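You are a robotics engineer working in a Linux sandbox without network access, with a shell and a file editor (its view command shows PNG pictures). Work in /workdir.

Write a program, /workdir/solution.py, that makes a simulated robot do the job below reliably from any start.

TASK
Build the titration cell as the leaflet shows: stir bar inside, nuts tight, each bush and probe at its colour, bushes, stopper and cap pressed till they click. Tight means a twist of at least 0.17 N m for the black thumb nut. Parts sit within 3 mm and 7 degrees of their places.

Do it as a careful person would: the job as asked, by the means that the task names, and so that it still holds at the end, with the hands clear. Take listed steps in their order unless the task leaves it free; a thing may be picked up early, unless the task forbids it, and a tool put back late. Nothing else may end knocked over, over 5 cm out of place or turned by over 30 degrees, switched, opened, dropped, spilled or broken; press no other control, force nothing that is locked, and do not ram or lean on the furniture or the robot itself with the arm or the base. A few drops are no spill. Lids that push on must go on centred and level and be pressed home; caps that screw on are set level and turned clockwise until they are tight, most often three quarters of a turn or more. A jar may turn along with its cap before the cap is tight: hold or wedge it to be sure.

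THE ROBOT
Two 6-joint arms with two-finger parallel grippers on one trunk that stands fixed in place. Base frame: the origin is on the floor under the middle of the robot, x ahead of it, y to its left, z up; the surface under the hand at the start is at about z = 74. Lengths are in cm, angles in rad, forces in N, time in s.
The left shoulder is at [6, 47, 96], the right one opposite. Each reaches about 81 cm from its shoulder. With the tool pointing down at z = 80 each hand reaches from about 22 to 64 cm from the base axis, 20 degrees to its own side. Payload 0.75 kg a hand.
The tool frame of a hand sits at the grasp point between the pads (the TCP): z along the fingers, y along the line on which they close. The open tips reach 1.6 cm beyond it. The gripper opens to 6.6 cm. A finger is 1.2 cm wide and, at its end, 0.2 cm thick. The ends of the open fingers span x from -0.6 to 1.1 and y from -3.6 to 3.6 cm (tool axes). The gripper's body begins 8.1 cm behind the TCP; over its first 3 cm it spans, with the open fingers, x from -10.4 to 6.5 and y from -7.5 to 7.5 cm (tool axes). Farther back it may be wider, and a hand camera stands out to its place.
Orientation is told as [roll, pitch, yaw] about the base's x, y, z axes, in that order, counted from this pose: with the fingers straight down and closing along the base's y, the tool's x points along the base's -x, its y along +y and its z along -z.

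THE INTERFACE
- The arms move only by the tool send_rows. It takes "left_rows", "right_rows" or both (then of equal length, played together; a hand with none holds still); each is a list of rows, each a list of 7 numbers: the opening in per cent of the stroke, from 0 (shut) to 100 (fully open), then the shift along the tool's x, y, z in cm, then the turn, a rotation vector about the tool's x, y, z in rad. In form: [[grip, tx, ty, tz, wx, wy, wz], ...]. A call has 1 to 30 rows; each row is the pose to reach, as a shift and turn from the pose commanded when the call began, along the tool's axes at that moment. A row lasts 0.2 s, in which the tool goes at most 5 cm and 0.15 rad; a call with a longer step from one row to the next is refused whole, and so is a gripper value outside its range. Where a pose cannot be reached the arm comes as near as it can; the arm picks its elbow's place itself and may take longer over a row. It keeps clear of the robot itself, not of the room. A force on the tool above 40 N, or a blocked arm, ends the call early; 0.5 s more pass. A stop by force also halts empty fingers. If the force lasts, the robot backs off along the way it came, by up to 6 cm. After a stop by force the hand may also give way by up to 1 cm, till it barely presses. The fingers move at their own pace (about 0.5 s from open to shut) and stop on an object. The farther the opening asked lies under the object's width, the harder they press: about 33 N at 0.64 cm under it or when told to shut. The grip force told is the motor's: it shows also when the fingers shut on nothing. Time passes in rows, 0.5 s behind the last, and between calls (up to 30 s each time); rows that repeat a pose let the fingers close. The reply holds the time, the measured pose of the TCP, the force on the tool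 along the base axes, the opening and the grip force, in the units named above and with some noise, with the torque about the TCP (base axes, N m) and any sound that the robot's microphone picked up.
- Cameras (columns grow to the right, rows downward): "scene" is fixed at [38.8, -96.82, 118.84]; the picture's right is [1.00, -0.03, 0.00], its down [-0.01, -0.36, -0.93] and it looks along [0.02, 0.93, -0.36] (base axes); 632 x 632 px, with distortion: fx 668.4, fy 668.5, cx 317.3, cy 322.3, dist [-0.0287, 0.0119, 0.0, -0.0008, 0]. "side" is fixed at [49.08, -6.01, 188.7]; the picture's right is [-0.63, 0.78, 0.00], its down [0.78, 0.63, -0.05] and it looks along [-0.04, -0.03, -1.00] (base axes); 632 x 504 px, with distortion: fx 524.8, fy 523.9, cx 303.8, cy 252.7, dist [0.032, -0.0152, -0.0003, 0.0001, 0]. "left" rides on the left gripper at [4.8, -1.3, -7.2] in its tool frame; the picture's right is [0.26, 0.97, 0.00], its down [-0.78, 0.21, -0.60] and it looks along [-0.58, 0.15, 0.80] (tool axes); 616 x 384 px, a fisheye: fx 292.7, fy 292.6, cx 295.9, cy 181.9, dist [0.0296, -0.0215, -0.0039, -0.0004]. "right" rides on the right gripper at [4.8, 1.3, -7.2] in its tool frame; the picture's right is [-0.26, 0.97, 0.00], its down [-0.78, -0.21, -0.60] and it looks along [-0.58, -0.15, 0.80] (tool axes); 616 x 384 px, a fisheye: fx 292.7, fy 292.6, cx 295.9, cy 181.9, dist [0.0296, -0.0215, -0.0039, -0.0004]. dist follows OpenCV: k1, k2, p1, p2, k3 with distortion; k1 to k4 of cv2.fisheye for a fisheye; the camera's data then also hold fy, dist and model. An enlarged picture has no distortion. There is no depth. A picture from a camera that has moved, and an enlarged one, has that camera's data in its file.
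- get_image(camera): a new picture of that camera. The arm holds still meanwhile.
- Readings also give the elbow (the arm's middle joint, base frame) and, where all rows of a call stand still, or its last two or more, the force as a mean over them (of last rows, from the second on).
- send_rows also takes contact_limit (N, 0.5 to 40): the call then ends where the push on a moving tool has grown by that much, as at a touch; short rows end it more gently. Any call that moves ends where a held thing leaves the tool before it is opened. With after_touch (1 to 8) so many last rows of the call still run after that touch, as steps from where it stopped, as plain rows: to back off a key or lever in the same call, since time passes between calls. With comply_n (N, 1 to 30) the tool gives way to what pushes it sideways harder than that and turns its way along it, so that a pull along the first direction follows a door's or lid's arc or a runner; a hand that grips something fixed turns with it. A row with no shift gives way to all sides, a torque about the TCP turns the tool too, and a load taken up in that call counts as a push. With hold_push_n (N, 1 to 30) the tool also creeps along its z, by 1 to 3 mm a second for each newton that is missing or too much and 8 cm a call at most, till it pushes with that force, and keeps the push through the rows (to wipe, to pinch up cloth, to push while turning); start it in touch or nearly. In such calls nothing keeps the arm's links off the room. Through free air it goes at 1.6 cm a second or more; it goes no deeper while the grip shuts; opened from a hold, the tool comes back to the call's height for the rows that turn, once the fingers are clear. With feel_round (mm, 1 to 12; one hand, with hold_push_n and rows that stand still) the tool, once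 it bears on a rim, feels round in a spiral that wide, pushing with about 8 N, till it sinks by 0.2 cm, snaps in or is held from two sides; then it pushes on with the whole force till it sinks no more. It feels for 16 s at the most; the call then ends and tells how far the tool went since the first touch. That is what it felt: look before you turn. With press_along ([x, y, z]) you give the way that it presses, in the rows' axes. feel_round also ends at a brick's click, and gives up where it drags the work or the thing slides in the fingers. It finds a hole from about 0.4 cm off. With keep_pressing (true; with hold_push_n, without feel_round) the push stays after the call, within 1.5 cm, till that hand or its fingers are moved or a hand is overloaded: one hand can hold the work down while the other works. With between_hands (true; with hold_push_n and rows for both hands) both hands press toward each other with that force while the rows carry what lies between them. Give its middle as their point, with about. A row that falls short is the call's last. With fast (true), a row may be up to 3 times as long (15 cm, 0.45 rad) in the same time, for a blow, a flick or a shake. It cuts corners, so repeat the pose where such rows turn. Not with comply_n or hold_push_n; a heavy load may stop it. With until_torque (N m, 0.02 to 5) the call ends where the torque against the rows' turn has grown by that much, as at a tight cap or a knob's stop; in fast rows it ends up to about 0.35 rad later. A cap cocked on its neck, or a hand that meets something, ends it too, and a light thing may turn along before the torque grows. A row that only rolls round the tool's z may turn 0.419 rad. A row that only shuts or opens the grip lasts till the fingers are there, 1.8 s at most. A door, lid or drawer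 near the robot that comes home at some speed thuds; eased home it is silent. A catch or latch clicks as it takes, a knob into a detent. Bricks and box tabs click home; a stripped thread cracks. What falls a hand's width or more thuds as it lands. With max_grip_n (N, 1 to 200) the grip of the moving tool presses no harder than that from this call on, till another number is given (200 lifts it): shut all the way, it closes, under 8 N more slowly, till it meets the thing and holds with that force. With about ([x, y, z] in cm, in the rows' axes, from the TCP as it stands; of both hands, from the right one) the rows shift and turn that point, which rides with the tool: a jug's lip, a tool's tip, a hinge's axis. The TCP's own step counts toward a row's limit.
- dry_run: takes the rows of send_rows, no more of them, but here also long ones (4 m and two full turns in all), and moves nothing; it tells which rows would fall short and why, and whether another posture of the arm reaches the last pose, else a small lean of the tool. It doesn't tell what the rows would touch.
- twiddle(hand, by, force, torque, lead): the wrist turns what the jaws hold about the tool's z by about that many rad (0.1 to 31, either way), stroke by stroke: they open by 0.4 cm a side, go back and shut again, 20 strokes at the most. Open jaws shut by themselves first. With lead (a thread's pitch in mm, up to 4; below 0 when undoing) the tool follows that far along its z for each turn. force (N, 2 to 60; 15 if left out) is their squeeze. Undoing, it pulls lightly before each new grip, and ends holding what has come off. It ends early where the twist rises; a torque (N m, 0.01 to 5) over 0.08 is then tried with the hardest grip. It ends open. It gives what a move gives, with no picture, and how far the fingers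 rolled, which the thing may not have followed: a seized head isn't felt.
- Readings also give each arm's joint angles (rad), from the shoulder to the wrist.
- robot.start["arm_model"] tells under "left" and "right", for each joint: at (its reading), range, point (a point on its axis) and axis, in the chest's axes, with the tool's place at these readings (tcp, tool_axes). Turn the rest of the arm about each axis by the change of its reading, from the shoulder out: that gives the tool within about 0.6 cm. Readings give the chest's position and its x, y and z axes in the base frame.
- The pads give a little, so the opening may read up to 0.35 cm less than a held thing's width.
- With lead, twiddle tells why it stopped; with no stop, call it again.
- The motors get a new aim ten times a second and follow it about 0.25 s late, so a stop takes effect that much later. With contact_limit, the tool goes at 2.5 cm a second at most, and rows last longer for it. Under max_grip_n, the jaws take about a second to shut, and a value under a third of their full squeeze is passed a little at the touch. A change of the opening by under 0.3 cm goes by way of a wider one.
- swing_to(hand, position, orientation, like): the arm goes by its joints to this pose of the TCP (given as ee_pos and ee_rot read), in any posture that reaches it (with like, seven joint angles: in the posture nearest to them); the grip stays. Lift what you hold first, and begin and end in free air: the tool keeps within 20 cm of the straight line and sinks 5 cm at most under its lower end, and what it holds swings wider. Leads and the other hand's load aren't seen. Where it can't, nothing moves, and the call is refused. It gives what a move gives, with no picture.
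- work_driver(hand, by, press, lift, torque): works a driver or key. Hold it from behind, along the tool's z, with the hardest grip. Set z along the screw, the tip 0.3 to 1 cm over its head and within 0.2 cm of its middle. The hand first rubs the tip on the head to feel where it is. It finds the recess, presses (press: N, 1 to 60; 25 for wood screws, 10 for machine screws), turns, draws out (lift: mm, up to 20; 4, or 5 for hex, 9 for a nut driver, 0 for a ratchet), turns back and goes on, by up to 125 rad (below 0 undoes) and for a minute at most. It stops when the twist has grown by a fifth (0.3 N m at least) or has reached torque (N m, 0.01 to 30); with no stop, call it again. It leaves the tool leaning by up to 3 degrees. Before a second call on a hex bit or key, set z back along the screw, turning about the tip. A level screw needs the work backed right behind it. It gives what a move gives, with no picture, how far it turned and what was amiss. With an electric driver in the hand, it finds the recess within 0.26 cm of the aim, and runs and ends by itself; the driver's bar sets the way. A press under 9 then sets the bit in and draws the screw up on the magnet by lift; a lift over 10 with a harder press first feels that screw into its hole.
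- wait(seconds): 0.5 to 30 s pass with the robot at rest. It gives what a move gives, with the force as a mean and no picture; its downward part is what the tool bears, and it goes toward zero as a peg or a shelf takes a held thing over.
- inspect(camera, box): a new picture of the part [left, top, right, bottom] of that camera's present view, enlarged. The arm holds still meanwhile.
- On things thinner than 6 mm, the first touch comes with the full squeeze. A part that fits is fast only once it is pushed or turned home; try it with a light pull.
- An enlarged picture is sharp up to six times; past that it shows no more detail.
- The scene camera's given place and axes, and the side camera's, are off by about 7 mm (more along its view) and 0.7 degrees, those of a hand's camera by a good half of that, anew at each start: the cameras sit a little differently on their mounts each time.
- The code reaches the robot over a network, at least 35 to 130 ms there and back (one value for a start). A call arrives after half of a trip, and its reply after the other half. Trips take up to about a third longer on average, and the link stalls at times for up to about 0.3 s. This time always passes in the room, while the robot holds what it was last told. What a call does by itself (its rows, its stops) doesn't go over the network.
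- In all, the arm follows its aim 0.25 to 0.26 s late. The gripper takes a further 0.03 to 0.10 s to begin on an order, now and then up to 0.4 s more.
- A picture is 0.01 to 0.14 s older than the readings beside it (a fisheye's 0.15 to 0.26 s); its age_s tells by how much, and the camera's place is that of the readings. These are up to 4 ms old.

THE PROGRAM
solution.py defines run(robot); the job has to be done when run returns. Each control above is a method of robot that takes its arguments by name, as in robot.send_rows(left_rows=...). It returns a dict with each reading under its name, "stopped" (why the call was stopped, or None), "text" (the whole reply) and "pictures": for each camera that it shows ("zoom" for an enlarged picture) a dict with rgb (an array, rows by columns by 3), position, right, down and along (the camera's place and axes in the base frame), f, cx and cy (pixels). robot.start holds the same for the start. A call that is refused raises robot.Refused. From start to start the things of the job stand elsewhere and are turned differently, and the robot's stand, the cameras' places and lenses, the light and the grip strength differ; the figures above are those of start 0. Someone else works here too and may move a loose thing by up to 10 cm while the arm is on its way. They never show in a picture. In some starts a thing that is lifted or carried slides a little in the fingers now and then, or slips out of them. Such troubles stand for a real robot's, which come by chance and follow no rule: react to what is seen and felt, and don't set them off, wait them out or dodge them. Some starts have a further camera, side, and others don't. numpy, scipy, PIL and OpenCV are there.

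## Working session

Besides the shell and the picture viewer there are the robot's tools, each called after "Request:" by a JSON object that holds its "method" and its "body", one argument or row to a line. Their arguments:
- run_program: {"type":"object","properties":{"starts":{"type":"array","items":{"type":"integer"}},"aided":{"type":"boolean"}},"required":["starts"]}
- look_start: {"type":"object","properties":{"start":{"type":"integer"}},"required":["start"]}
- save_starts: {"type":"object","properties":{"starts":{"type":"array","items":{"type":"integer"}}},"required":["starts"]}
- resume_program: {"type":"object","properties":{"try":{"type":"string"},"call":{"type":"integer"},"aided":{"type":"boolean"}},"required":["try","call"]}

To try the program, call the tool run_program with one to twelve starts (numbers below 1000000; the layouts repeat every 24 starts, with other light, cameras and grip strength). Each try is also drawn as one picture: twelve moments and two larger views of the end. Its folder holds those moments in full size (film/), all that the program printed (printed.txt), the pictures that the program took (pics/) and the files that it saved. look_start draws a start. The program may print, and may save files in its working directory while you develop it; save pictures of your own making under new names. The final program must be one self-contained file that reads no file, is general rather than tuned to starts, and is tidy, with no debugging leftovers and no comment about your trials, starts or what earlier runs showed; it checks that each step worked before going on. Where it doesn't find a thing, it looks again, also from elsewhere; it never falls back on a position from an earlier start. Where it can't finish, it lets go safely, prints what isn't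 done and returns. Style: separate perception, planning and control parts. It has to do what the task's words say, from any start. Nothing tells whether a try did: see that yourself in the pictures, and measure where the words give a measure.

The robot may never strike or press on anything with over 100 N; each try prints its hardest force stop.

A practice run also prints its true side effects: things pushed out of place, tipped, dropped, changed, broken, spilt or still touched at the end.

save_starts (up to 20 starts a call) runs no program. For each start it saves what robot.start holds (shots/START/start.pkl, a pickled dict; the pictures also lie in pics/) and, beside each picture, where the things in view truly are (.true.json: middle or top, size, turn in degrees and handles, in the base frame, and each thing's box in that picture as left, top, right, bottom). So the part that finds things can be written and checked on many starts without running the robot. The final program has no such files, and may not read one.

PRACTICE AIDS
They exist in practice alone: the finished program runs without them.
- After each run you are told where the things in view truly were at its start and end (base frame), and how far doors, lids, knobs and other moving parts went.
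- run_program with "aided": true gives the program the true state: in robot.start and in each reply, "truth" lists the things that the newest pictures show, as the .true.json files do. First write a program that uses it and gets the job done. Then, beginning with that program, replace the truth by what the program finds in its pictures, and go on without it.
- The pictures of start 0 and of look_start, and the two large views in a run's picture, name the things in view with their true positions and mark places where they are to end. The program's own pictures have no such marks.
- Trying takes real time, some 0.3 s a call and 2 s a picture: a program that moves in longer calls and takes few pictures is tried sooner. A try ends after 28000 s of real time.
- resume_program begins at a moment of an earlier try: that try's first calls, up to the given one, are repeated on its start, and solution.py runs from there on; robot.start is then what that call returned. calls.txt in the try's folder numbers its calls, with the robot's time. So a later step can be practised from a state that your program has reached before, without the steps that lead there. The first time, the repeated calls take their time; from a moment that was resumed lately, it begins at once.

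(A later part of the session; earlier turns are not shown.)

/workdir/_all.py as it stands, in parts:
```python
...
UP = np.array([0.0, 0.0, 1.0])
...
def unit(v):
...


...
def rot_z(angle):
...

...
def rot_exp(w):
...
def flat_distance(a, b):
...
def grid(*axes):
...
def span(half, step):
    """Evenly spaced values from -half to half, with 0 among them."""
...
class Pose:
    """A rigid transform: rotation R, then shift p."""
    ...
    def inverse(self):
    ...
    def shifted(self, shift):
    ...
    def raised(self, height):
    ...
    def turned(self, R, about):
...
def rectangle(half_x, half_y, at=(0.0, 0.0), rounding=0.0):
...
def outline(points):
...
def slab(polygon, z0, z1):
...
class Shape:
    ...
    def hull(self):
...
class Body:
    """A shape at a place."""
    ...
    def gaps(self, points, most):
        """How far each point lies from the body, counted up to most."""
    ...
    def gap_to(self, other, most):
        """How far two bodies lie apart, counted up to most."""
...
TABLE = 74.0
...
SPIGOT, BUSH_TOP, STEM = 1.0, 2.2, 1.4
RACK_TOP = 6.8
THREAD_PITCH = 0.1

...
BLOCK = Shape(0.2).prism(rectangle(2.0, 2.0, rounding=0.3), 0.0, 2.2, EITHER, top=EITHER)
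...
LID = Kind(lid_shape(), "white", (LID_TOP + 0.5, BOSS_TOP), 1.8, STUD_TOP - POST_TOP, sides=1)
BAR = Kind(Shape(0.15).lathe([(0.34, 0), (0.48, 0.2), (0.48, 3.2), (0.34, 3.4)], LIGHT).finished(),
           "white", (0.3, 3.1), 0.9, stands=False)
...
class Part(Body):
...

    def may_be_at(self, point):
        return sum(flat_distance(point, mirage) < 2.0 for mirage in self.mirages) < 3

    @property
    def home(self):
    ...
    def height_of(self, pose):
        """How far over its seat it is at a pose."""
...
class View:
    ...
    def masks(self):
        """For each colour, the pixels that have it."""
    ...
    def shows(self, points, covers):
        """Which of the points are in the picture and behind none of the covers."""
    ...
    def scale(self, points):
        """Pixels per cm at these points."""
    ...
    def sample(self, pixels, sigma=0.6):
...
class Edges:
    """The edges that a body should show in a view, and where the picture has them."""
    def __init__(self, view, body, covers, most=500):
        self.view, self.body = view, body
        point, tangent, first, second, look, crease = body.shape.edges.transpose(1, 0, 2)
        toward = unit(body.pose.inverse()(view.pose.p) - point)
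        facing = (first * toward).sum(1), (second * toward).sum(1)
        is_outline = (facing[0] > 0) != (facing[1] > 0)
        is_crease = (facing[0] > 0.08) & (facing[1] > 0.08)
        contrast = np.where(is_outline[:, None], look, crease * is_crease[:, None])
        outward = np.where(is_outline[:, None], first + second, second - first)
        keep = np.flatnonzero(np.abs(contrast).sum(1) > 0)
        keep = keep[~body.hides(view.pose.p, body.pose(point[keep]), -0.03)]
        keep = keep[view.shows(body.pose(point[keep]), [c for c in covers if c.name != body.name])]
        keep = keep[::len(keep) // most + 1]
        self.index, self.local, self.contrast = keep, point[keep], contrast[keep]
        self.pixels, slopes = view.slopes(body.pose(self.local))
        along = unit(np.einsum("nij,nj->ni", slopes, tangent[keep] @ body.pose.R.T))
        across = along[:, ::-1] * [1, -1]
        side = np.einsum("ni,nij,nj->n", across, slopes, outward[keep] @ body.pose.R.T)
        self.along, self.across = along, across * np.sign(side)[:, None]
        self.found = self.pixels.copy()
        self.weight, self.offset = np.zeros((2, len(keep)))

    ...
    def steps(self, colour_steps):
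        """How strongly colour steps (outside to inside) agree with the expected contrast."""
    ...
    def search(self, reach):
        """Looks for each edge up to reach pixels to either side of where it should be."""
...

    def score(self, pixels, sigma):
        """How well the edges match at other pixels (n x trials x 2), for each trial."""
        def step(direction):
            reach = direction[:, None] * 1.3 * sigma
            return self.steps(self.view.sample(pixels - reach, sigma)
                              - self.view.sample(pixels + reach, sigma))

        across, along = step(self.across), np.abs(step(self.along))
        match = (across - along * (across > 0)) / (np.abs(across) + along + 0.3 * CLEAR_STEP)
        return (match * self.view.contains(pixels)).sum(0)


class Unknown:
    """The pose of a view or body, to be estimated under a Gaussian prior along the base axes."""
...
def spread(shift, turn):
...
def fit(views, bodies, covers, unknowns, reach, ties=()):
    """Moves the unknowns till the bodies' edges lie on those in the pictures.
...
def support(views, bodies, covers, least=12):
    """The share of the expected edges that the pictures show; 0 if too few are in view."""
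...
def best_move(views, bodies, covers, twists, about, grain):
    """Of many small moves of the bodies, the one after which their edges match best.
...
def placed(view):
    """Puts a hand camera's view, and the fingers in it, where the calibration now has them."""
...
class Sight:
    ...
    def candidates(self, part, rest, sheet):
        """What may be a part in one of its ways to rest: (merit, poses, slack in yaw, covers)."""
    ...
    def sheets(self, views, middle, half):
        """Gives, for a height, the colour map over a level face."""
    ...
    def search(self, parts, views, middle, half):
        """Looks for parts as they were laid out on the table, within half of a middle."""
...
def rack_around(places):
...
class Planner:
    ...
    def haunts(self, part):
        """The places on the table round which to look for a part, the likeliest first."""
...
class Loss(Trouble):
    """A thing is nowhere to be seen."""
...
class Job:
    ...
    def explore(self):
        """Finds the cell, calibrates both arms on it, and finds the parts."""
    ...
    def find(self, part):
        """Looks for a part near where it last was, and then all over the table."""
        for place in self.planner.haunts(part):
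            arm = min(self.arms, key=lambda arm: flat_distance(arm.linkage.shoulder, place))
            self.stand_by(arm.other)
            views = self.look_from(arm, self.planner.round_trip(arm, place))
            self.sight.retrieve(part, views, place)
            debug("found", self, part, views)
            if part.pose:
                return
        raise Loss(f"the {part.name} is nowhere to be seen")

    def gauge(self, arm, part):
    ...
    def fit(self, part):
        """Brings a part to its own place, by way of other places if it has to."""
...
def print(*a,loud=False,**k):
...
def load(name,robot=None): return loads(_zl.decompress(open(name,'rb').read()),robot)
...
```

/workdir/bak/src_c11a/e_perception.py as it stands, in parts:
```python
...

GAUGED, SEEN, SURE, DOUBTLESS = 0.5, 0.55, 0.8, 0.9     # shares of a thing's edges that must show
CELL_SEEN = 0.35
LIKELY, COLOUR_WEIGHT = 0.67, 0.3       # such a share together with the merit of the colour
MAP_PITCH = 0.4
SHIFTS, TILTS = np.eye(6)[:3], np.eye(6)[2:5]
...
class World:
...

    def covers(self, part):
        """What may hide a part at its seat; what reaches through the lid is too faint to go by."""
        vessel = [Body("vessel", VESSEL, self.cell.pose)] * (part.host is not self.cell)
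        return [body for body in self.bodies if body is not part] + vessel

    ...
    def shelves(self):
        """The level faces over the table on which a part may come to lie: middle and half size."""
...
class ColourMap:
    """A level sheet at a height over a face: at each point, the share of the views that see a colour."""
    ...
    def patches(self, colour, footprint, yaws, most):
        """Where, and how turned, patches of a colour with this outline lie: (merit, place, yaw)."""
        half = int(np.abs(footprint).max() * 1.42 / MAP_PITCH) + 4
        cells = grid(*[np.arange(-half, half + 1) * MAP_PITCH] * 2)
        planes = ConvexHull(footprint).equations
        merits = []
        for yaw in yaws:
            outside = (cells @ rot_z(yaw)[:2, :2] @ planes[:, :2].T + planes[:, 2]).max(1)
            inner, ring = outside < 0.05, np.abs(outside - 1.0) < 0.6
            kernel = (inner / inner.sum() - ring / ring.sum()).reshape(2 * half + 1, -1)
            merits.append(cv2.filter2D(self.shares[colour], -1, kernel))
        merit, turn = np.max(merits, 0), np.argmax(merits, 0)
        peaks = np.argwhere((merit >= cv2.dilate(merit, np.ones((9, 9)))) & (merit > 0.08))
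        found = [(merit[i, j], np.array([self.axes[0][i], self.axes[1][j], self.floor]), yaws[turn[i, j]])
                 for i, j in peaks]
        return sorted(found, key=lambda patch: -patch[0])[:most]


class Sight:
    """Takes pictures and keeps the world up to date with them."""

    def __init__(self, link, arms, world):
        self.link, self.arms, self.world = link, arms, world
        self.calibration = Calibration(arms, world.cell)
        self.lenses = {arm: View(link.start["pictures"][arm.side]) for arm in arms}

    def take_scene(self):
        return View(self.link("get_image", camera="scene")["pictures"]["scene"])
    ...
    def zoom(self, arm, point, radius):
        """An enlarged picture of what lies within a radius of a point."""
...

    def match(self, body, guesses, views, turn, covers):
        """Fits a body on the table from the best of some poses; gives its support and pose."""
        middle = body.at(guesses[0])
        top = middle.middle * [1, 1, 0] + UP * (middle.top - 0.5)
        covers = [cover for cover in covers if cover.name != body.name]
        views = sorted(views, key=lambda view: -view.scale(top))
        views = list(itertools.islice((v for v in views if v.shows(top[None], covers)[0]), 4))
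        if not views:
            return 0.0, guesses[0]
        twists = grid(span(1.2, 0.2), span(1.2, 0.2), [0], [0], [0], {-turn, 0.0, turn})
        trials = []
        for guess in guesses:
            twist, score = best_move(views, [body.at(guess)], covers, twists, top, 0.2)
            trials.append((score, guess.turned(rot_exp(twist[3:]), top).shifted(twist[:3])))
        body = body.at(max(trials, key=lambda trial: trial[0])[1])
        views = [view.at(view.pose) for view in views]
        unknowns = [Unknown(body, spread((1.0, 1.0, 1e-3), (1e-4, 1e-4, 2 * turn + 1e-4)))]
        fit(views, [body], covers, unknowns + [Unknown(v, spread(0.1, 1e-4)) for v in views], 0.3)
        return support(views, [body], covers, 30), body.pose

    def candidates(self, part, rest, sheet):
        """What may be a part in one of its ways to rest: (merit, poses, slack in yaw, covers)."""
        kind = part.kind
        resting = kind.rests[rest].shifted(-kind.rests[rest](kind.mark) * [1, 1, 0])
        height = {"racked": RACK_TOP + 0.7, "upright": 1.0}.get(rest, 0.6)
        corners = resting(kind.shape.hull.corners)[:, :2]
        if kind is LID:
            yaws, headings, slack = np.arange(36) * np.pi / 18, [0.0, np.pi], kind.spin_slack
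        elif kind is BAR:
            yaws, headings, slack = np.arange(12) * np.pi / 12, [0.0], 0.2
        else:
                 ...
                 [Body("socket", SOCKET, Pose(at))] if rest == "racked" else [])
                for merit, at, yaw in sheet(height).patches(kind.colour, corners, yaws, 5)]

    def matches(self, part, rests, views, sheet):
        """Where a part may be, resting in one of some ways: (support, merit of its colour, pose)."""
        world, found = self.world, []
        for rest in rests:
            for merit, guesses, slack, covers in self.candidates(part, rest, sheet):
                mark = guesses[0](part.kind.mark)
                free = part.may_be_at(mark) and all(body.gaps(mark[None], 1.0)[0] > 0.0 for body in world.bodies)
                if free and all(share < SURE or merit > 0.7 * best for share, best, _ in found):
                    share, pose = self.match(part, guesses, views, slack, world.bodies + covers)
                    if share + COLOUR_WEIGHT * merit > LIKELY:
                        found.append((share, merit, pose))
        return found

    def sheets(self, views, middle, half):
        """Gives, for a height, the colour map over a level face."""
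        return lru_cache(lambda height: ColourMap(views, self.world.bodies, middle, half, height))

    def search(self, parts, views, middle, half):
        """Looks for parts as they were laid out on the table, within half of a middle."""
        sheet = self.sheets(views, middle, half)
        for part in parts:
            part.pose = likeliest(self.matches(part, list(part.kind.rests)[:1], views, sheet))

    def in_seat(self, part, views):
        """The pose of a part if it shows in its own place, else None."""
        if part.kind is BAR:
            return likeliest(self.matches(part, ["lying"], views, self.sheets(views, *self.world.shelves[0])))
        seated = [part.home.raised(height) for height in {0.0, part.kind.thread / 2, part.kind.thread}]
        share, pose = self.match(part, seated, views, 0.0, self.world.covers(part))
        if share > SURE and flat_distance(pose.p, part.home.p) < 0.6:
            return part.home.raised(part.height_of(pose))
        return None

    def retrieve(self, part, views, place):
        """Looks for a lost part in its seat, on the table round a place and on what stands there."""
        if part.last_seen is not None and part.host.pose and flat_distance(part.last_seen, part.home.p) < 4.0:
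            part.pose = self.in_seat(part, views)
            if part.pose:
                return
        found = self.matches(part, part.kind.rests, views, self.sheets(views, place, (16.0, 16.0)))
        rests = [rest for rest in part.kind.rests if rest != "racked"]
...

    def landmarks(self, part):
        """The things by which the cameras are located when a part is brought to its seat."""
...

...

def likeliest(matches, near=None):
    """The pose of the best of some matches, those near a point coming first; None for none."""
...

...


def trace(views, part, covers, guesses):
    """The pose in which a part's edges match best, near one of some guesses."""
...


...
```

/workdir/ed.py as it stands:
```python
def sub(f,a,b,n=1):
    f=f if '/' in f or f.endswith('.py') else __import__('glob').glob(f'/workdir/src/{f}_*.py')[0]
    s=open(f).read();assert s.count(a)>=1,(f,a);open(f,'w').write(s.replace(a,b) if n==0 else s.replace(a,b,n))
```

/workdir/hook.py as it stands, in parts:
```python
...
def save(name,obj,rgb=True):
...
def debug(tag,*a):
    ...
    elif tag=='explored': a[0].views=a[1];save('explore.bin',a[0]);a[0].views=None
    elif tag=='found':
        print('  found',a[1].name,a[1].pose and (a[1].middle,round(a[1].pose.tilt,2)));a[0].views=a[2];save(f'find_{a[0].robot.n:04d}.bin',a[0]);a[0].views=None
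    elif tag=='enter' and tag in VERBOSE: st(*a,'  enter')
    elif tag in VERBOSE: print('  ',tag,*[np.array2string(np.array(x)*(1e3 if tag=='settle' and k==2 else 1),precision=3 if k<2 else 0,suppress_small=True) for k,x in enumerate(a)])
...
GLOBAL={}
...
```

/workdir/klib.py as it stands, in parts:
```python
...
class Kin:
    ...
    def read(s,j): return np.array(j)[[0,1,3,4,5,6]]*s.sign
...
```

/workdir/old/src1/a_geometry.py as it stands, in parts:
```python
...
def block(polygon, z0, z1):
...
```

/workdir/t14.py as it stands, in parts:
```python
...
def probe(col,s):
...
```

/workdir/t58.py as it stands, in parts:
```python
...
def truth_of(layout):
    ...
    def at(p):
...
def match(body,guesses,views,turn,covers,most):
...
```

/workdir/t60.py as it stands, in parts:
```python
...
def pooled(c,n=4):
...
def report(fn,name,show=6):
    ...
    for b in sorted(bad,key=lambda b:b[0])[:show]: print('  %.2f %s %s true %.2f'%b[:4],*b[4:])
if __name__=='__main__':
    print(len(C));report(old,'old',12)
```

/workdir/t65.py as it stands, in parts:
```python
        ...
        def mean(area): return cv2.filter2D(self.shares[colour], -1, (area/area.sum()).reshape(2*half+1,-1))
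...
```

```bash
cd /workdir; export OMP_NUM_THREADS=1; cat > t66.py <<'E'
# features incl. wide-baseline steps; true lid/rack as covers
import t58
from t58 import *
f0=t58.feats
def feats(view,body,covers,colour):
    d=f0(view,body,covers,colour)
    if d:
        e=Edges(view,body,covers);sc=d['scale']
        for r in (0.2,0.3,0.45):
            reach=e.across[:,None]*r*sc
            d['w%d'%(r*100)]=e.steps(view.sample(e.pixels[:,None]-reach,1.0)-view.sample(e.pixels[:,None]+reach,1.0))[:,0]
        pt,_,a,b,_,_=body.shape.edges[e.index].transpose(1,0,2);tw=unit(body.pose.inverse()(view.pose.p)-pt)
        d['outline']=((a*tw).sum(1)>0)!=((b*tw).sum(1)>0)
    return d
t58.feats=feats
out=[]
files=sorted(glob.glob('runs/0[23]*/explore.bin'))
files=[f for f in files if f[5:8] not in('023','026','028')][int(sys.argv[1])::2]
for f in files:
    job=load(f);lay=int(re.search(r'start(\d+)',f)[1])%24;T=truth_of(lay);t0=time.time()
    views=[placed(v) for v in job.views];w=job.world;s=job.sight
    for v in views: v.masks
    for p in w.parts: p.pose=None
    w.fixtures=[]
    sheet_=s.sheets(views,w.cell.pose.p+[-5.,-3,0],(21.,42.))
    rack=rack_around([T[k][0][:2] for k in T if 'probe' in k]);fixed=[w.cell]
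    for part in sorted(w.parts,key=lambda p:p.kind is not LID):
        if part.name=='right thumb nut': continue
        n='nut' if 'nut' in part.name else part.name;cov=fixed+[rack]*('probe' not in n);k=0
        for merit,guesses,slack,covers in s.candidates(part,list(part.kind.rests)[0],sheet_):
            if any(b.gaps(guesses[0](part.kind.mark)[None],1.0)[0]<=0 for b in cov): continue
            k+=1
            if k>{'lid':2,'stir bar':5}.get(n,3): break
            pose,F=t58.match(part,guesses,views,slack,cov+covers,6)
            mid=part.at(pose).middle;d=min(flat_distance(mid,t) for t in T[n])
            out.append(dict(f=f,lay=lay,name=n,merit=merit,mid=mid,cell=w.cell.pose.p,d=d,F=[x for x in F if x],inrack=False))
            if n=='lid' and d<1.3: fixed=fixed+[part.at(pose)]
    print(f,round(time.time()-t0),flush=True)
pickle.dump(out,open(f'cand{sys.argv[1]}.pkl','wb'))
E
(python3 t66.py 0 > a0.log 2>&1 &); time python3 t66.py 1 > a1.log 2>&1; sleep 15; tail -n 2 a0.log
```

```text
runs/031_start22/explore.bin 14
runs/031_start4/explore.bin 14
real	5m54.761s
user	5m46.422s
sys	0m1.671s
```

```bash
cd /workdir; export OMP_NUM_THREADS=1; ls -la cand*.pkl; pgrep -af t66; tail -n 1 a0.log; tail -n 1 a1.log; diff -r src bak/src_c11a; cat > t67.py <<'E'
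from t60 import *
def worst(f,key,thr,how):
    o=f['outline']
    if o.sum()<8: return None
    h=np.clip(f[key][o]/thr,0,1);ang=f['ang'][o]
    a0=np.angle(np.exp(2j*ang).sum())/2
    s=np.round((ang-a0)/(np.pi/2)).astype(int)%4
    return np.array([h[s==k].mean() for k in range(4) if (s==k).sum()>1]).min()
def mk(key='w30',thr=12,how='min',a=0.5,cw=0.3,n=6,p=0.3):
    def fn(c):
        F=[f for f in c['F'][:n] if len(f['hits'])>=12]
        S=[x for x in (worst(f,key,thr,how) for f in F) if x is not None]
        if not S: return 0
        return (1-a)*pooled(c,n)+a*sum(S)/(len(S)+p)+cw*c['merit']
    return fn
if __name__=='__main__':
  report(old,'old',4)
  for kw in [dict(a=1,cw=0,key='w20'),dict(a=1,cw=0),dict(a=1,cw=0,key='w45'),dict(),dict(a=0.3)]:
    report(mk(**kw),str(kw),4)
E
python3 t67.py
```

```text
-rw-r--r-- 1 agent agent 20751804 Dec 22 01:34 cand0.pkl
-rw-r--r-- 1 agent agent 20922564 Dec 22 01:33 cand1.pkl
runs/031_start4/explore.bin 14
runs/031_start5/explore.bin 17
diff -r src/f_planning.py bak/src_c11a/f_planning.py
98,99c98
<         risk = 4.0 * (0.5 - near) if self.is_last else 10.0 * (0.5 - near) + 30.0 * excess(0.3, near)
<         return risk + 0.6 * (2.5 - far) - 0.2
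---
>         return (4.0 if self.is_last else 10.0) * (0.5 - near) + 0.6 * (2.5 - far) - 0.2
== old no true candidate: 1
lid      true [0.91 0.92 0.96 1.06] false [0.18 0.27 0.33 0.43]
bar      true [0.76 0.79 0.84 0.93] false [0.67 0.76 0.85 0.92]
nut      true [0.96 0.97 0.99 1.07] false [0.51 0.73 0.77 0.83]
bush     true [0.9  0.97 1.03 1.11] false [0.14 0.86 0.96 1.02]
stopper  true [0.96 0.98 1.01 1.06] false [0. 0. 0. 0.]
probe    true [0.95 0.97 1.02 1.15] false [0.38 0.64 0.99 1.08]
cap      true [1.11 1.11 1.15 1.19] false [0.86 0.96 1.11 1.13]
  0.01 030_start16 cap true 1.13 [58.  1.] 6
  0.03 031_start16 cap true 1.15 [58.  1.] 6
  0.06 031_start18 green probe true 1.14 [ 27. -40.] 1
  0.07 030_start0 stir bar true 0.84 [ 33. -18.] 4
== {'a': 1, 'cw': 0, 'key': 'w20'} no true candidate: 1
lid      true [0.21 0.22 0.26 0.39] false [0.05 0.12 0.22 0.22]
bar      true [0.07 0.08 0.24 0.38] false [0.18 0.28 0.29 0.31]
nut      true [0.21 0.23 0.35 0.72] false [0.27 0.85 0.91 0.93]
bush     true [0.67 0.85 0.9  0.94] false [0.02 0.6  0.78 0.93]
stopper  true [0.87 0.9  0.91 0.93] false [0. 0. 0. 0.]
probe    true [0.69 0.73 0.8  0.89] false [0.28 0.48 0.76 0.77]
cap      true [0.87 0.91 0.91 0.94] false [0.63 0.77 0.95 0.95]
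  -0.12 030_start19 stir bar true 0.08 [ 33. -28.] 5
  -0.11 021_start24 nut true 0.74 [ 47. -28.] 6
  -0.02 031_start16 cap true 0.93 [58.  1.] 6
  -0.02 030_start16 cap true 0.93 [58.  1.] 6
== {'a': 1, 'cw': 0} no true candidate: 1
lid      true [0.27 0.29 0.31 0.41] false [0.07 0.15 0.26 0.26]
bar      true [0.23 0.23 0.33 0.54] false [0.24 0.32 0.35 0.36]
nut      true [0.27 0.3  0.42 0.79] false [0.34 0.88 0.95 0.95]
bush     true [0.7  0.87 0.91 0.95] false [0.02 0.74 0.89 0.95]
stopper  true [0.87 0.91 0.91 0.93] false [0. 0. 0. 0.]
probe    true [0.72 0.76 0.83 0.9 ] false [0.3  0.51 0.77 0.77]
cap      true [0.87 0.91 0.91 0.94] false [0.63 0.79 0.95 0.95]
  -0.06 021_start24 nut true 0.78 [ 47. -28.] 6
  -0.03 029_start8 nut true 0.51 [ 52. -19.] 4
  -0.03 025_start12 nut true 0.92 [ 59. -27.] 6
  -0.03 030_start3 stir bar true 0.23 [29. 35.] 2
== {'a': 1, 'cw': 0, 'key': 'w45'} no true candidate: 1
lid      true [0.36 0.37 0.43 0.53] false [0.09 0.2  0.3  0.3 ]
bar      true [0.23 0.24 0.4  0.62] false [0.36 0.45 0.46 0.47]
nut      true [0.36 0.36 0.52 0.81] false [0.41 0.86 0.95 0.95]
bush     true [0.71 0.87 0.91 0.95] false [0.02 0.93 0.95 0.95]
stopper  true [0.87 0.9  0.91 0.93] false [0. 0. 0. 0.]
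probe    true [0.71 0.76 0.84 0.91] false [0.33 0.57 0.77 0.77]
cap      true [0.87 0.91 0.91 0.94] false [0.7  0.86 0.95 0.95]
  -0.14 030_start19 stir bar true 0.30 [ 33. -28.] 5
  -0.12 030_start17 nut true 0.53 [ 45. -15.] 2
  -0.09 030_start3 stir bar true 0.24 [29. 35.] 2
  -0.08 022_start3 stir bar true 0.23 [28. 28.] 2
== {} no true candidate: 1
lid      true [0.68 0.74 0.75 0.81] false [0.17 0.25 0.35 0.39]
bar      true [0.66 0.68 0.72 0.86] false [0.55 0.61 0.65 0.72]
nut      true [0.73 0.76 0.81 1.01] false [0.51 0.88 0.91 0.94]
bush     true [0.89 1.02 1.09 1.14] false [0.09 0.9  1.   1.04]
stopper  true [1.01 1.01 1.06 1.09] false [0. 0. 0. 0.]
probe    true [0.85 0.92 1.01 1.13] false [0.38 0.67 0.97 1.05]
cap      true [1.08 1.11 1.15 1.19] false [0.87 0.97 1.16 1.17]
  -0.01 030_start16 cap true 1.15 [58.  1.] 6
  0.00 031_start16 cap true 1.17 [58.  1.] 6
  0.05 031_start18 green probe true 1.08 [ 27. -40.] 1
  0.07 031_start16 yellow probe true 1.12 [42. 21.] 1
== {'a': 0.3} no true candidate: 1
lid      true [0.77 0.79 0.82 0.91] false [0.18 0.25 0.34 0.4 ]
bar      true [0.74 0.75 0.77 0.86] false [0.6  0.67 0.73 0.8 ]
nut      true [0.83 0.86 0.88 1.03] false [0.5  0.81 0.85 0.87]
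bush     true [0.89 0.98 1.07 1.13] false [0.12 0.87 0.95 0.99]
stopper  true [0.99 1.   1.04 1.08] false [0. 0. 0. 0.]
probe    true [0.85 0.93 1.01 1.14] false [0.37 0.66 0.98 1.06]
cap      true [1.1  1.11 1.15 1.19] false [0.86 0.94 1.14 1.15]
  0.00 030_start16 cap true 1.14 [58.  1.] 6
  0.01 031_start16 cap true 1.16 [58.  1.] 6
  0.05 031_start18 green probe true 1.10 [ 27. -40.] 1
  0.06 031_start16 yellow probe true 1.12 [42. 21.] 1
```

```bash
cd /workdir; export OMP_NUM_THREADS=1; cat > t68.py <<'E'
from t67 import *
B=[c for c in C if c['name']=='stir bar']
def wide(c,key='w30'):
    F=[f for f in c['F'] if f['outline'].sum()>8]
    if not F: return 0
    return np.mean([bal(np.clip(f[key][f['outline']]/12,0,1),f['ang'][f['outline']]) for f in F])
def white(c):
    F=[f for f in c['F'] if f['outline'].sum()>8]
    return np.mean([bal(f['outside'][f['outline']],f['ang'][f['outline']]) for f in F]) if F else 1
so=mk(a=1,cw=0)
rows=[(pooled(c,6)+.3*c['merit'],c) for c in B]
print('false:')
for s,c in sorted([r for r in rows if r[1]['d']>2 and r[1]['mid'][0]-r[1]['cell'][0]<12],key=lambda r:-r[0])[:16]: print('%.2f'%s,c['f'][5:-12],(c['mid']-c['cell'])[:2].round(),len(c['F']),'m %.2f wide %.2f worst %.2f whiteout %.2f'%(c['merit'],wide(c),so(c),white(c)))
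print('false behind:')
for s,c in sorted([r for r in rows if r[1]['d']>2 and r[1]['mid'][0]-r[1]['cell'][0]>=12],key=lambda r:-r[0])[:8]: print('%.2f'%s,c['f'][5:-12],(c['mid']-c['cell'])[:2].round(),len(c['F']),'m %.2f wide %.2f worst %.2f whiteout %.2f'%(c['merit'],wide(c),so(c),white(c)))
print('true:')
for s,c in sorted([r for r in rows if r[1]['d']<1.3],key=lambda r:r[0])[:12]: print('%.2f'%s,c['f'][5:-12],(c['mid']-c['cell'])[:2].round(),len(c['F']),'m %.2f wide %.2f worst %.2f whiteout %.2f'%(c['merit'],wide(c),so(c),white(c)))
E
python3 t68.py
```

```text
false:
0.84 027_start13 [-15. -18.] 3 m 0.65 wide 0.72 worst 0.24 whiteout 0.43
0.84 022_start3 [-20.  33.] 2 m 0.56 wide 0.74 worst 0.23 whiteout 0.22
0.77 030_start3 [-19.  40.] 2 m 0.52 wide 0.54 worst 0.26 whiteout 0.48
0.76 030_start0 [-15. -18.] 4 m 0.60 wide 0.65 worst 0.24 whiteout 0.48
0.76 025_start8 [-15. -18.] 5 m 0.61 wide 0.71 worst 0.26 whiteout 0.51
0.75 031_start20 [-15. -18.] 5 m 0.58 wide 0.65 worst 0.23 whiteout 0.46
0.74 030_start17 [-15. -18.] 4 m 0.62 wide 0.73 worst 0.32 whiteout 0.41
0.74 029_start12 [-15. -18.] 4 m 0.57 wide 0.73 worst 0.34 whiteout 0.45
0.74 029_start1 [-15. -18.] 4 m 0.59 wide 0.60 worst 0.25 whiteout 0.53
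0.73 025_start1 [-14. -18.] 5 m 0.63 wide 0.59 worst 0.15 whiteout 0.45
0.72 027_start1 [-14. -18.] 5 m 0.62 wide 0.57 worst 0.10 whiteout 0.45
0.72 025_start7 [-15. -18.] 5 m 0.55 wide 0.69 worst 0.30 whiteout 0.52
0.72 031_start15 [-15. -17.] 6 m 0.57 wide 0.69 worst 0.31 whiteout 0.43
0.72 024_start1 [-14. -18.] 5 m 0.61 wide 0.58 worst 0.12 whiteout 0.45
0.71 031_start21 [-15. -18.] 5 m 0.62 wide 0.63 worst 0.21 whiteout 0.48
0.71 024_start9 [-14. -18.] 5 m 0.55 wide 0.66 worst 0.23 whiteout 0.42
false behind:
0.92 031_start18 [ 16. -21.] 6 m 0.53 wide 0.73 worst 0.36 whiteout 0.43
0.74 031_start5 [ 16. -23.] 6 m 0.74 wide 0.57 worst 0.03 whiteout 0.49
0.72 030_start5 [ 16. -23.] 6 m 0.74 wide 0.56 worst 0.01 whiteout 0.52
0.72 031_start22 [16.  9.] 6 m 0.71 wide 0.59 worst 0.02 whiteout 0.50
0.62 027_start14 [16. 13.] 6 m 0.73 wide 0.49 worst 0.21 whiteout 0.49
true:
0.76 031_start21 [-11.  15.] 4 m 0.69 wide 0.83 worst 0.57 whiteout 0.00
0.78 025_start1 [-18.  13.] 5 m 0.65 wide 0.85 worst 0.48 whiteout 0.09
0.80 021_start24 [-21.  16.] 4 m 0.69 wide 0.87 worst 0.54 whiteout 0.03
0.80 027_start15 [-18.  15.] 2 m 0.71 wide 0.96 worst 0.77 whiteout 0.00
0.81 031_start1 [-18.  13.] 5 m 0.62 wide 0.83 worst 0.38 whiteout 0.11
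0.81 024_start15 [-18.  15.] 3 m 0.67 wide 0.74 worst 0.41 whiteout 0.08
0.83 024_start1 [-18.  13.] 5 m 0.65 wide 0.94 worst 0.83 whiteout 0.10
0.83 030_start5 [-10.  21.] 6 m 0.73 wide 0.89 worst 0.69 whiteout 0.00
0.84 029_start1 [-18.  13.] 5 m 0.68 wide 0.92 worst 0.69 whiteout 0.11
0.84 024_start9 [-11.   4.] 3 m 0.79 wide 0.90 worst 0.57 whiteout 0.00
0.84 027_start1 [-18.  13.] 5 m 0.68 wide 0.91 worst 0.64 whiteout 0.10
0.85 031_start15 [-18.  15.] 2 m 0.68 wide 0.92 worst 0.61 whiteout 0.00
```

```bash
cd /workdir; export OMP_NUM_THREADS=1; cat > t69.py <<'E'
from t67 import *
def spill(c,balanced):
    F=[f for f in c['F'] if f['outline'].sum()>8]
    if not F: return 1
    if balanced: return np.mean([bal(f['outside'][f['outline']],f['ang'][f['outline']]) for f in F])
    return np.concatenate([f['outside'][f['outline']] for f in F]).mean()
for b in (0,1):
    report(lambda c:-spill(c,b),f'spill {b}',0)
    report(lambda c:pooled(c,6)+.3*c['merit']-0.7*spill(c,b)-0.15/max(len(c['F']),1),f'all {b}',7)
E
python3 t69.py
```

```text
== spill 0 no true candidate: 1
lid      true [-0.19 -0.18 -0.17 -0.14] false [-0.54 -0.25 -0.19 -0.05]
bar      true [-0.1  -0.08 -0.07  0.  ] false [-0.47 -0.41 -0.23 -0.14]
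nut      true [-0.39 -0.39 -0.35 -0.3 ] false [-0.38 -0.21 -0.05 -0.01]
bush     true [-0.13 -0.1  -0.08 -0.06] false [-0.  0.  0.  0.]
stopper  true [-0.08 -0.07 -0.05 -0.03] false [0. 0. 0. 0.]
probe    true [-0.08 -0.07 -0.06 -0.02] false [-0.01  0.    0.    0.  ]
cap      true [-0.02 -0.01 -0.01 -0.  ] false [-0. -0.  0.  0.]
== all 0 no true candidate: [('031_start23', 'stir bar')]
lid      true [0.74 0.74 0.79 0.91] false [-0.26  0.06  0.17  0.2 ]
bar      true [0.7  0.71 0.74 0.88] false [0.34 0.4  0.68 0.72]
nut      true [0.7  0.71 0.72 0.82] false [0.22 0.34 0.51 0.58]
bush     true [0.81 0.87 0.95 1.03] false [0.1  0.61 0.79 0.91]
stopper  true [0.88 0.91 0.95 1.01] false [0. 0. 0. 0.]
probe    true [0.83 0.9  0.97 1.1 ] false [0.28 0.47 0.7  0.79]
cap      true [1.06 1.07 1.11 1.16] false [0.69 0.81 1.03 1.04]
  0.06 030_start16 cap true 1.09 [58.  1.] 6
  0.08 031_start16 cap true 1.12 [58.  1.] 6
  0.16 025_start10 orange bush true 1.05 [40.  7.] 6
  0.17 031_start18 yellow bush true 1.07 [29. -2.] 6
  0.20 024_start15 orange bush true 1.02 [ 39. -19.] 5
  0.21 031_start23 orange bush true 1.00 [ 25. -33.] 3
  0.21 027_start13 nut true 0.72 [ 28. -12.] 3
== spill 1 no true candidate: 1
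lid      true [-0.32 -0.3  -0.28 -0.23] false [-0.59 -0.26 -0.22 -0.07]
bar      true [-0.11 -0.11 -0.09  0.  ] false [-0.47 -0.42 -0.39 -0.22]
nut      true [-0.31 -0.31 -0.3  -0.25] false [-0.33 -0.22 -0.06 -0.  ]
bush     true [-0.13 -0.1  -0.08 -0.05] false [-0.  0.  0.  0.]
stopper  true [-0.09 -0.09 -0.06 -0.04] false [0. 0. 0. 0.]
probe    true [-0.08 -0.06 -0.05 -0.01] false [-0.01  0.    0.    0.  ]
cap      true [-0.01 -0.01 -0.   -0.  ] false [-0. -0.  0.  0.]
== all 1 no true candidate: [('031_start23', 'stir bar')]
lid      true [0.65 0.66 0.71 0.86] false [-0.31  0.06  0.15  0.18]
bar      true [0.69 0.7  0.73 0.86] false [0.33 0.4  0.6  0.61]
nut      true [0.76 0.76 0.77 0.86] false [0.23 0.36 0.51 0.59]
bush     true [0.82 0.87 0.95 1.04] false [0.1  0.63 0.79 0.91]
stopper  true [0.88 0.9  0.95 1.  ] false [0. 0. 0. 0.]
probe    true [0.83 0.9  0.97 1.11] false [0.28 0.47 0.73 0.82]
cap      true [1.06 1.07 1.11 1.16] false [0.68 0.79 1.02 1.03]
  0.07 030_start16 cap true 1.09 [58.  1.] 6
  0.08 031_start16 cap true 1.12 [58.  1.] 6
  0.17 025_start10 orange bush true 1.06 [40.  7.] 6
  0.17 031_start18 yellow bush true 1.08 [29. -2.] 6
  0.20 024_start15 orange bush true 1.03 [ 39. -19.] 5
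  0.22 031_start23 orange bush true 1.00 [ 25. -33.] 3
  0.24 025_start11 orange bush true 1.04 [ 29. -37.] 3
```

```bash
cd /workdir; export OMP_NUM_THREADS=1; python3 - <<'E'
from ed import sub
import re
sub('d','''        self.index, self.local, self.contrast = keep, point[keep], contrast[keep]
''','''        self.local, self.contrast, self.is_outline = point[keep], contrast[keep], is_outline[keep]
''')
sub('d','''    def score(self, pixels, sigma):''','''    def spill(self, colour):
        """The share of the outline, all sides counting alike, beyond which a colour goes on."""
        across = self.across[self.is_outline]
        if len(across) < 8:
            return 0.3
        beyond = self.pixels[self.is_outline] + across * (1.0 + 0.08 * self.view.scale(self.body.middle))
        columns, rows = np.clip(beyond.round().astype(int), 0, self.view.size - 1).T
        return np.average(self.view.masks[colour][rows, columns],
                          weights=1 / np.exp(4 * across @ across.T).sum(1))

    def score(self, pixels, sigma):''')
s=open('src/e_perception.py').read()
a=s.index('    def match(self, body, guesses');b=s.index('    def candidates(')
s=s[:a]+s[b:]
a=s.index('    def matches(self, part');b=s.index('    def landmarks(')
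s=s[:a]+'''    def matches(self, part, rests, views, sheet):
        """The places where a part is likely to be, resting in one of some ways."""
        bodies, found, least = self.world.bodies, [], 0.0
        for rest in rests:
            for merit, guesses, slack, covers in self.candidates(part, rest, sheet):
                mark = guesses[0](part.kind.mark)
                if merit > least and all(body.gaps(mark[None], 1.0)[0] > 0.0 for body in bodies):
                    match = Match(part, guesses, views, slack, bodies + covers)
                    match.weigh(merit)
                    found.append(match)
                    least = max(least, 0.4 * merit * (match.likelihood > CONVINCING))
        debug("matches", part, found)
        return [match for match in found if match.likelihood > LIKELY]

    def sheets(self, views, middle, half):
        """Gives, for a height, the colour map over a level face."""
        return lru_cache(lambda height: ColourMap(views, self.world.bodies, middle, half, height))

    def in_seat(self, part, views):
        """The pose of a part if it shows in its own place, else None."""
        if part.kind is BAR:
            return likeliest(self.matches(part, ["lying"], views, self.sheets(views, *self.world.shelves[0])))
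        seated = [part.home.raised(height) for height in {0.0, part.kind.thread / 2, part.kind.thread}]
        match = Match(part, seated, views, 0.0, self.world.covers(part))
        if match.share > SURE and flat_distance(match.body.pose.p, part.home.p) < 0.6:
            return part.home.raised(part.height_of(match.body.pose))
        return None

    def around(self, part, views, place):
        """The matches of a lost part on the table round a place, and on what stands there."""
        found = self.matches(part, part.kind.rests, views, self.sheets(views, place, (16.0, 16.0)))
        rests = [rest for rest in part.kind.rests if rest != "racked"]
        for middle, half in self.world.shelves:
            if flat_distance(middle, place) < 16.0:
                found += self.matches(part, rests, views, self.sheets(views, middle, half))
        return found

    def search(self, parts, views, sheet, apart=np.inf):
        """Puts parts, as they were laid out and at most so far apart, where they are likeliest together."""
        def agree(a, b):
            return flat_distance(a.middle, b.middle) < apart and a.gap_to(b, 1.0) > -0.2

        options = [[None, *self.matches(part, list(part.kind.rests)[:1], views, sheet)] for part in parts]
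        choices = [[match for match in choice if match] for choice in itertools.product(*options)]
        choices.sort(key=lambda choice: -sum(match.likelihood - LIKELY / 2 for match in choice))
        for match in next(choice for choice in choices
                          if all(agree(a.body, b.body) for a, b in itertools.combinations(choice, 2))):
            match.thing.pose = match.body.pose

    def survey(self, views):
        """Finds the parts as they were laid out, and what else stands among them."""
        world = self.world
        world.clear()
        area = world.cell.pose.p + [-5.0, -3.0, 0.0], (21.0, 42.0)
        probes = [part for part in world.parts if "racked" in part.kind.rests]
        self.search(probes, views, self.sheets(views, *area), RACK_SPAN)
        racked = [probe.pose.p[:2] for probe in probes if probe.pose is not None]
        world.fixtures += [rack_around(racked)] if racked else []
        sheet = self.sheets(views, *area)
        blocks = [Match(Body("block", BLOCK), [Pose(at, rot_z(yaw))], views, 0.12, world.bodies) for _, at, yaw
                  in sheet(2.2).patches("white", rectangle(2.0, 2.0), np.arange(6) * np.pi / 12, 4)]
        blocks.sort(key=lambda block: -block.share)
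        world.fixtures += [block.body for block in blocks[:1] if block.share > SEEN]
        others = [part for part in world.parts if part not in probes]
        for colour in dict.fromkeys(part.kind.colour for part in others):
            self.search([part for part in others if part.kind.colour == colour], views, sheet)
        corners = np.vstack([body.pose(body.shape.hull.corners) for body in world.bodies])
        world.ground = slab(outline(corners[:, :2]), 0.0, 2 * TABLE)

    def spot(self, arm, part):
        """Locates a loose part from close by; False if it is no longer where it was."""
        view = self.zoom(arm, part.middle, part.shape.hull.radius + 2.0)
        turn = 0.1 if part.pose.tilt > 0.5 else part.kind.spin_slack
        match = Match(part, [part.pose], [view], turn, self.world.bodies)
        if match.share > SPOTTED:
            tilt = 0.015 if "racked" in part.kind.rests else 1e-4
            unknown = Unknown(match.body, spread((0.5, 0.5, 0.02), (tilt, tilt, turn + 1e-4)))
            fit([view], [match.body], match.covers, [unknown], 0.1)
            part.pose = match.body.pose
        debug("spot", part.name, match.share, [view], [part], match.covers)
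        return match.share > SPOTTED

'''+s[b:]
s=s.replace('''class Sight:
''','''class Match:
    """A thing on a level face, fitted from the best of some poses to the nearest views that show it."""

    def __init__(self, thing, guesses, views, turn, covers):
        self.thing, self.body = thing, thing.at(guesses[0])
        self.covers = [cover for cover in covers if cover.name != thing.name]
        top = self.body.middle * [1, 1, 0] + UP * (self.body.top - 0.5)
        views = sorted(views, key=lambda view: -view.scale(top))
        views = (view.at(view.pose) for view in views if view.shows(top[None], self.covers)[0])
        self.views, self.share, self.likelihood = list(itertools.islice(views, 6)), 0.0, 0.0
        if self.views:
            self.refine(guesses, top, turn)

    def refine(self, guesses, top, turn):
        twists = grid(span(1.2, 0.2), span(1.2, 0.2), [0], [0], [0], {-turn, 0.0, turn})
        trials = []
        for guess in guesses:
            twist, score = best_move(self.views[:4], [self.thing.at(guess)], self.covers, twists, top, 0.2)
            trials.append((score, guess.turned(rot_exp(twist[3:]), top).shifted(twist[:3])))
        self.body.pose = max(trials, key=lambda trial: trial[0])[1]
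        unknowns = [Unknown(self.body, spread((1.0, 1.0, 1e-3), (1e-4, 1e-4, 2 * turn + 1e-4))),
                    *(Unknown(view, spread(0.1, 1e-4)) for view in self.views)]
        fit(self.views, [self.body], self.covers, unknowns, 0.3)
        self.share = support(self.views, [self.body], self.covers, 30)

    def weigh(self, merit):
        """Works out how likely a part is here, by its edges, its colour and what is known of it."""
        if self.views:
            spill = np.mean([Edges(view, self.body, self.covers).spill(self.thing.kind.colour)
                             for view in self.views])
            self.likelihood = (self.share + 0.3 * merit - 0.7 * spill - 0.15 / len(self.views)
                               - self.thing.doubt_of(self.body.middle))


class Sight:
''')
a=s.index('def likeliest(');b=s.index('def trace(')
s=s[:a]+'''def likeliest(matches):
    """The pose of the best of some matches; None for none."""
    return max(matches, key=lambda match: match.likelihood).body.pose if matches else None


'''+s[b:]
s=s.replace('''GAUGED, SEEN, SURE, DOUBTLESS = 0.5, 0.55, 0.8, 0.9     # shares of a thing's edges that must show
CELL_SEEN = 0.35
LIKELY, COLOUR_WEIGHT = 0.67, 0.3       # such a share together with the merit of the colour
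''','''# Shares of a thing's edges that must show, and likelihoods of a match.
CELL_SEEN, GAUGED, SEEN, SPOTTED, SURE, DOUBTLESS = 0.35, 0.5, 0.55, 0.66, 0.8, 0.9
LIKELY, CONVINCING = 0.45, 0.68
''')
s=s.replace('''    def covers(self, part):
''','''    def clear(self):
        self.fixtures = []
        for part in self.parts:
            part.pose = None

    def covers(self, part):
''')
s=s.replace('''        merits = []
        for yaw in yaws:
            outside = (cells @ rot_z(yaw)[:2, :2] @ planes[:, :2].T + planes[:, 2]).max(1)''','''        merits = []
        for yaw in yaws:
            outside = (cells @ rot_z(yaw)[:2, :2] @ planes[:, :2].T + planes[:, 2]).max(1)''')
s=s.replace("patches(kind.colour, corners, yaws, 5)]","patches(kind.colour, corners, yaws, 12 if kind is BAR else 5)]")
open('src/e_perception.py','w').write(s)
sub('b','''    def may_be_at(self, point):
        return sum(flat_distance(point, mirage) < 2.0 for mirage in self.mirages) < 3
''','''    def doubt_of(self, point):
        """How much less likely it is at a point for lying far off, or for having been sought there."""
        far = 0.0 if self.last_seen is None else 0.004 * flat_distance(point, self.last_seen)
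        return far + 0.12 * sum(flat_distance(point, mirage) < 2.0 for mirage in self.mirages)
''')
sub('b','RACK_TOP = 6.8\n','RACK_TOP, RACK_SPAN = 6.8, 12.0\n')
sub('h','''        """Looks for a part near where it last was, and then all over the table."""
        for place in self.planner.haunts(part):''','''        """Looks for a part near where it last was, and then all over the table."""
        found = []
        for place in self.planner.haunts(part):''')
sub('h','''            self.sight.retrieve(part, views, place)
            debug("found", self, part, views)
            if part.pose:
                return
        raise Loss(f"the {part.name} is nowhere to be seen")
''','''            debug("finding", self, part, views, place)
            if part.host.pose and flat_distance(place, part.home.p) < 4.0:
                part.pose = self.sight.in_seat(part, views)
                if part.pose:
                    return
            found += self.sight.around(part, views, place)
            if any(match.likelihood > CONVINCING for match in found):
                break
        part.pose = likeliest(found)
        if part.pose is None:
            raise Loss(f"the {part.name} is nowhere to be seen")
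''')
h=open('hook.py').read()
h=h.replace('''    elif tag=='found':
        print('  found',a[1].name,a[1].pose and (a[1].middle,round(a[1].pose.tilt,2)));a[0].views=a[2];save(f'find_{a[0].robot.n:04d}.bin',a[0]);a[0].views=None
''','''    elif tag=='finding':
        print('  finding',a[1].name,a[3][:2]);a[0].views=a[2];a[0].sought=a[1],a[3];save(f'find_{a[0].robot.n:04d}.bin',a[0]);a[0].views=None
    elif tag=='matches':
        GLOBAL.setdefault('matches',[]).append(a);del GLOBAL['matches'][:-40]
        m=[(round(m.likelihood,2),*m.body.middle.round(1).tolist()) for m in sorted(a[1],key=lambda m:-m.likelihood) if m.likelihood>0.35]
        if m and not GLOBAL.get('quiet'): print('    match',a[0].name,*['%.2f@%.1f,%.1f,%.1f'%x for x in m[:3]])
''')
open('hook.py','w').write(h)
E
grep -n "\.index\b" src/*.py hook.py dev.py | grep -v "index(" ; grep -n "host.pose" src/*.py
cat > t70.py <<'E'
# whole survey benchmark
from t58 import *
GLOBAL['quiet']=True
files=[f for f in sorted(glob.glob('runs/0[23]*/explore.bin')) if re.search(sys.argv[2],f)][int(sys.argv[1])::2]
for f in files:
    job=load(f);T=truth_of(int(re.search(r'start(\d+)',f)[1])%24);t0=time.time();GLOBAL['matches']=[]
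    for p in job.world.parts: p.mirages=[];p.last_seen=None
    job.sight.survey([placed(v) for v in job.views]);out=[];worst=(9,)
    for part,ms in GLOBAL['matches']:
        n='nut' if 'nut' in part.name else part.name;d=lambda b:min(flat_distance(b.middle,t) for t in T[n])
        if part.pose is None or d(part)>1.3: out.append((n,part.pose and part.middle[:2].round()))
        t=max([m.likelihood for m in ms if d(m.body)<1.3],default=0);fa=max([m.likelihood for m in ms if d(m.body)>2],default=0)
        if n!='cap': worst=min(worst,(round(t-fa,2),n,round(t,2)))
    b=[b for b in job.world.fixtures if b.name=='block']
    print(f[5:-12],round(time.time()-t0),'WRONG %s'%out if out else 'ok','%.2f %s %.2f'%worst,(b[0].pose.p-job.world.cell.pose.p)[:2].round() if b else 'NO BLOCK',flush=True)
E
(python3 t70.py 0 '03[01]' > a0.log 2>&1 &); time python3 t70.py 1 '03[01]'; sleep 10; cat a0.log
```

```text
src/b_things.py:190:        return self.host.pose @ self.seat
src/h_job.py:176:            if part.host.pose and flat_distance(place, part.home.p) < 4.0:
030_start16 47 ok 0.29 yellow probe 1.11 [-15. -17.]
030_start19 26 ok 0.41 orange bush 1.08 [-15. -17.]
030_start3 19 ok 0.26 stir bar 0.88 [-15. -17.]
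030_start5 22 ok 0.33 nut 0.94 [-15. -17.]
031_start15 22 ok 0.43 stir bar 0.77 [-15. -17.]
031_start18 24 ok 0.27 green probe 1.09 [-15. -17.]
031_start21 24 ok 0.05 stir bar 0.72 [-15. -17.]
031_start23 25 ok 0.22 orange bush 1.00 [-15. -17.]
031_start5 24 ok 0.43 nut 0.94 [-15. -17.]
030_start0 46 ok 0.48 orange bush 0.98 [-15. -17.]
030_start17 24 ok 0.42 stir bar 0.86 [-15. -17.]
030_start2 25 ok 0.42 orange bush 1.08 [-15. -17.]
030_start4 26 ok 0.13 stir bar 0.77 [-15. -17.]
031_start1 21 ok 0.35 stir bar 0.70 [-15. -17.]
031_start16 24 ok 0.27 yellow probe 1.08 [-15. -17.]
031_start20 22 ok 0.45 nut 1.01 [-15. -17.]
031_start22 24 ok 0.20 stir bar 0.93 [-15. -17.]
031_start4 24 ok 0.17 stir bar 0.78 [-15. -17.]
real	4m2.073s
user	3m26.140s
sys	0m25.054s
```

```bash
cd /workdir; export OMP_NUM_THREADS=1; cat > t71.py <<'E'
from t58 import *
import cProfile,pstats
GLOBAL['quiet']=True
for r in sys.argv[1:]:
    job=load(f'runs/{r}/explore.bin');GLOBAL['matches']=[]
    for p in job.world.parts: p.mirages=[];p.last_seen=None
    pr=cProfile.Profile();pr.enable()
    job.sight.survey([placed(v) for v in job.views]);pr.disable()
    P={p.name:p for p in job.world.parts};print(r,P['lid'].middle,job.world.cell.pose.p,sum(len(m) for _,m in GLOBAL['matches']))
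    for part,ms in GLOBAL['matches']:
        if part.kind is BAR: print([('%.2f %.2f'%(m.likelihood,m.share),m.body.middle[:2].round().tolist(),len(m.views)) for m in ms])
pstats.Stats(pr).sort_stats('cumtime').print_stats(14)
E
python3 t71.py 031_start21 030_start4 031_start22 | cut -c1-500
```

```text
031_start21 [56.51 22.3  75.5 ] [47.59 -0.19 74.  ] 50
[('0.72 0.55', [37.0, 15.0], 4), ('0.24 0.51', [61.0, 20.0], 6), ('0.20 0.51', [52.0, 22.0], 6), ('0.21 0.52', [53.0, 26.0], 6), ('0.27 0.53', [57.0, 30.0], 6), ('0.09 0.31', [60.0, 25.0], 6), ('0.14 0.36', [57.0, 18.0], 6), ('0.31 0.52', [56.0, 23.0], 6), ('0.66 0.77', [26.0, 33.0], 2), ('0.17 0.50', [23.0, -33.0], 3), ('-0.23 0.20', [22.0, -41.0], 2), ('-0.21 0.23', [22.0, -45.0], 2)]
030_start4 [61.76 25.88 75.5 ] [52.44 -5.31 74.  ] 51
[('0.77 0.63', [47.0, 10.0], 6), ('0.14 0.39', [62.0, 21.0], 6), ('0.09 0.43', [57.0, 25.0], 6), ('0.26 0.55', [66.0, 22.0], 6), ('0.16 0.50', [61.0, 31.0], 6), ('0.20 0.54', [65.0, 30.0], 6), ('0.64 0.57', [41.0, 28.0], 3), ('0.30 0.53', [61.0, 25.0], 6), ('0.34 0.57', [56.0, 31.0], 6), ('-0.09 0.30', [27.0, -37.0], 2), ('-0.18 0.30', [67.0, 28.0], 6), ('-0.45 0.09', [27.0, 15.0], 3)]
031_start22 [56.59 30.98 75.5 ] [47.69  0.13 74.  ] 51
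[('0.93 0.75', [35.0, 15.0], 3), ('0.34 0.50', [64.0, 9.0], 6), ('0.30 0.48', [53.0, 29.0], 6), ('0.31 0.49', [63.0, -31.0], 6), ('0.09 0.41', [58.0, 26.0], 6), ('0.19 0.49', [59.0, 36.0], 6), ('0.18 0.52', [62.0, 31.0], 6), ('0.73 0.84', [62.0, -18.0], 6), ('-0.32 0.14', [64.0, -6.0], 6), ('0.40 0.55', [29.0, 40.0], 2), ('-0.08 0.29', [55.0, 38.0], 6), ('-0.24 0.22', [65.0, -11.0], 6)]
         3086247 function calls (3075549 primitive calls) in 28.717 seconds

   Ordered by: cumulative time
   List reduced from 310 to 14 due to restriction <14>

   ncalls  tottime  percall  cumtime  percall filename:lineno(function)
        1    0.000    0.000   28.713   28.713 /workdir/_all.py:1393(survey)
        9    0.000    0.000   27.127    3.014 /workdir/_all.py:1381(search)
       16    0.002    0.000   27.123    1.695 /workdir/_all.py:1344(matches)
      254    8.348    0.033   13.633    0.054 /workdir/_all.py:775(masks)
       51    0.008    0.000   13.421    0.263 /workdir/_all.py:1259(weigh)
      236    0.041    0.000   12.785    0.054 /workdir/_all.py:909(spill)
       55    0.003    0.000   11.882    0.216 /workdir/_all.py:1237(__init__)
       55    0.005    0.000   11.540    0.210 /workdir/_all.py:1247(refine)
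       55    0.133    0.002    7.594    0.138 /workdir/_all.py:948(fit)
   195134    6.043    0.000    6.043    0.000 {method 'reduce' of 'numpy.ufunc' objects}
     2004    0.670    0.000    4.744    0.002 /workdir/_all.py:847(__init__)
     2844    0.491    0.000    4.192    0.001 /workdir/_all.py:819(shows)
    31187    0.844    0.000    3.647    0.000 /workdir/_all.py:330(hides)
```

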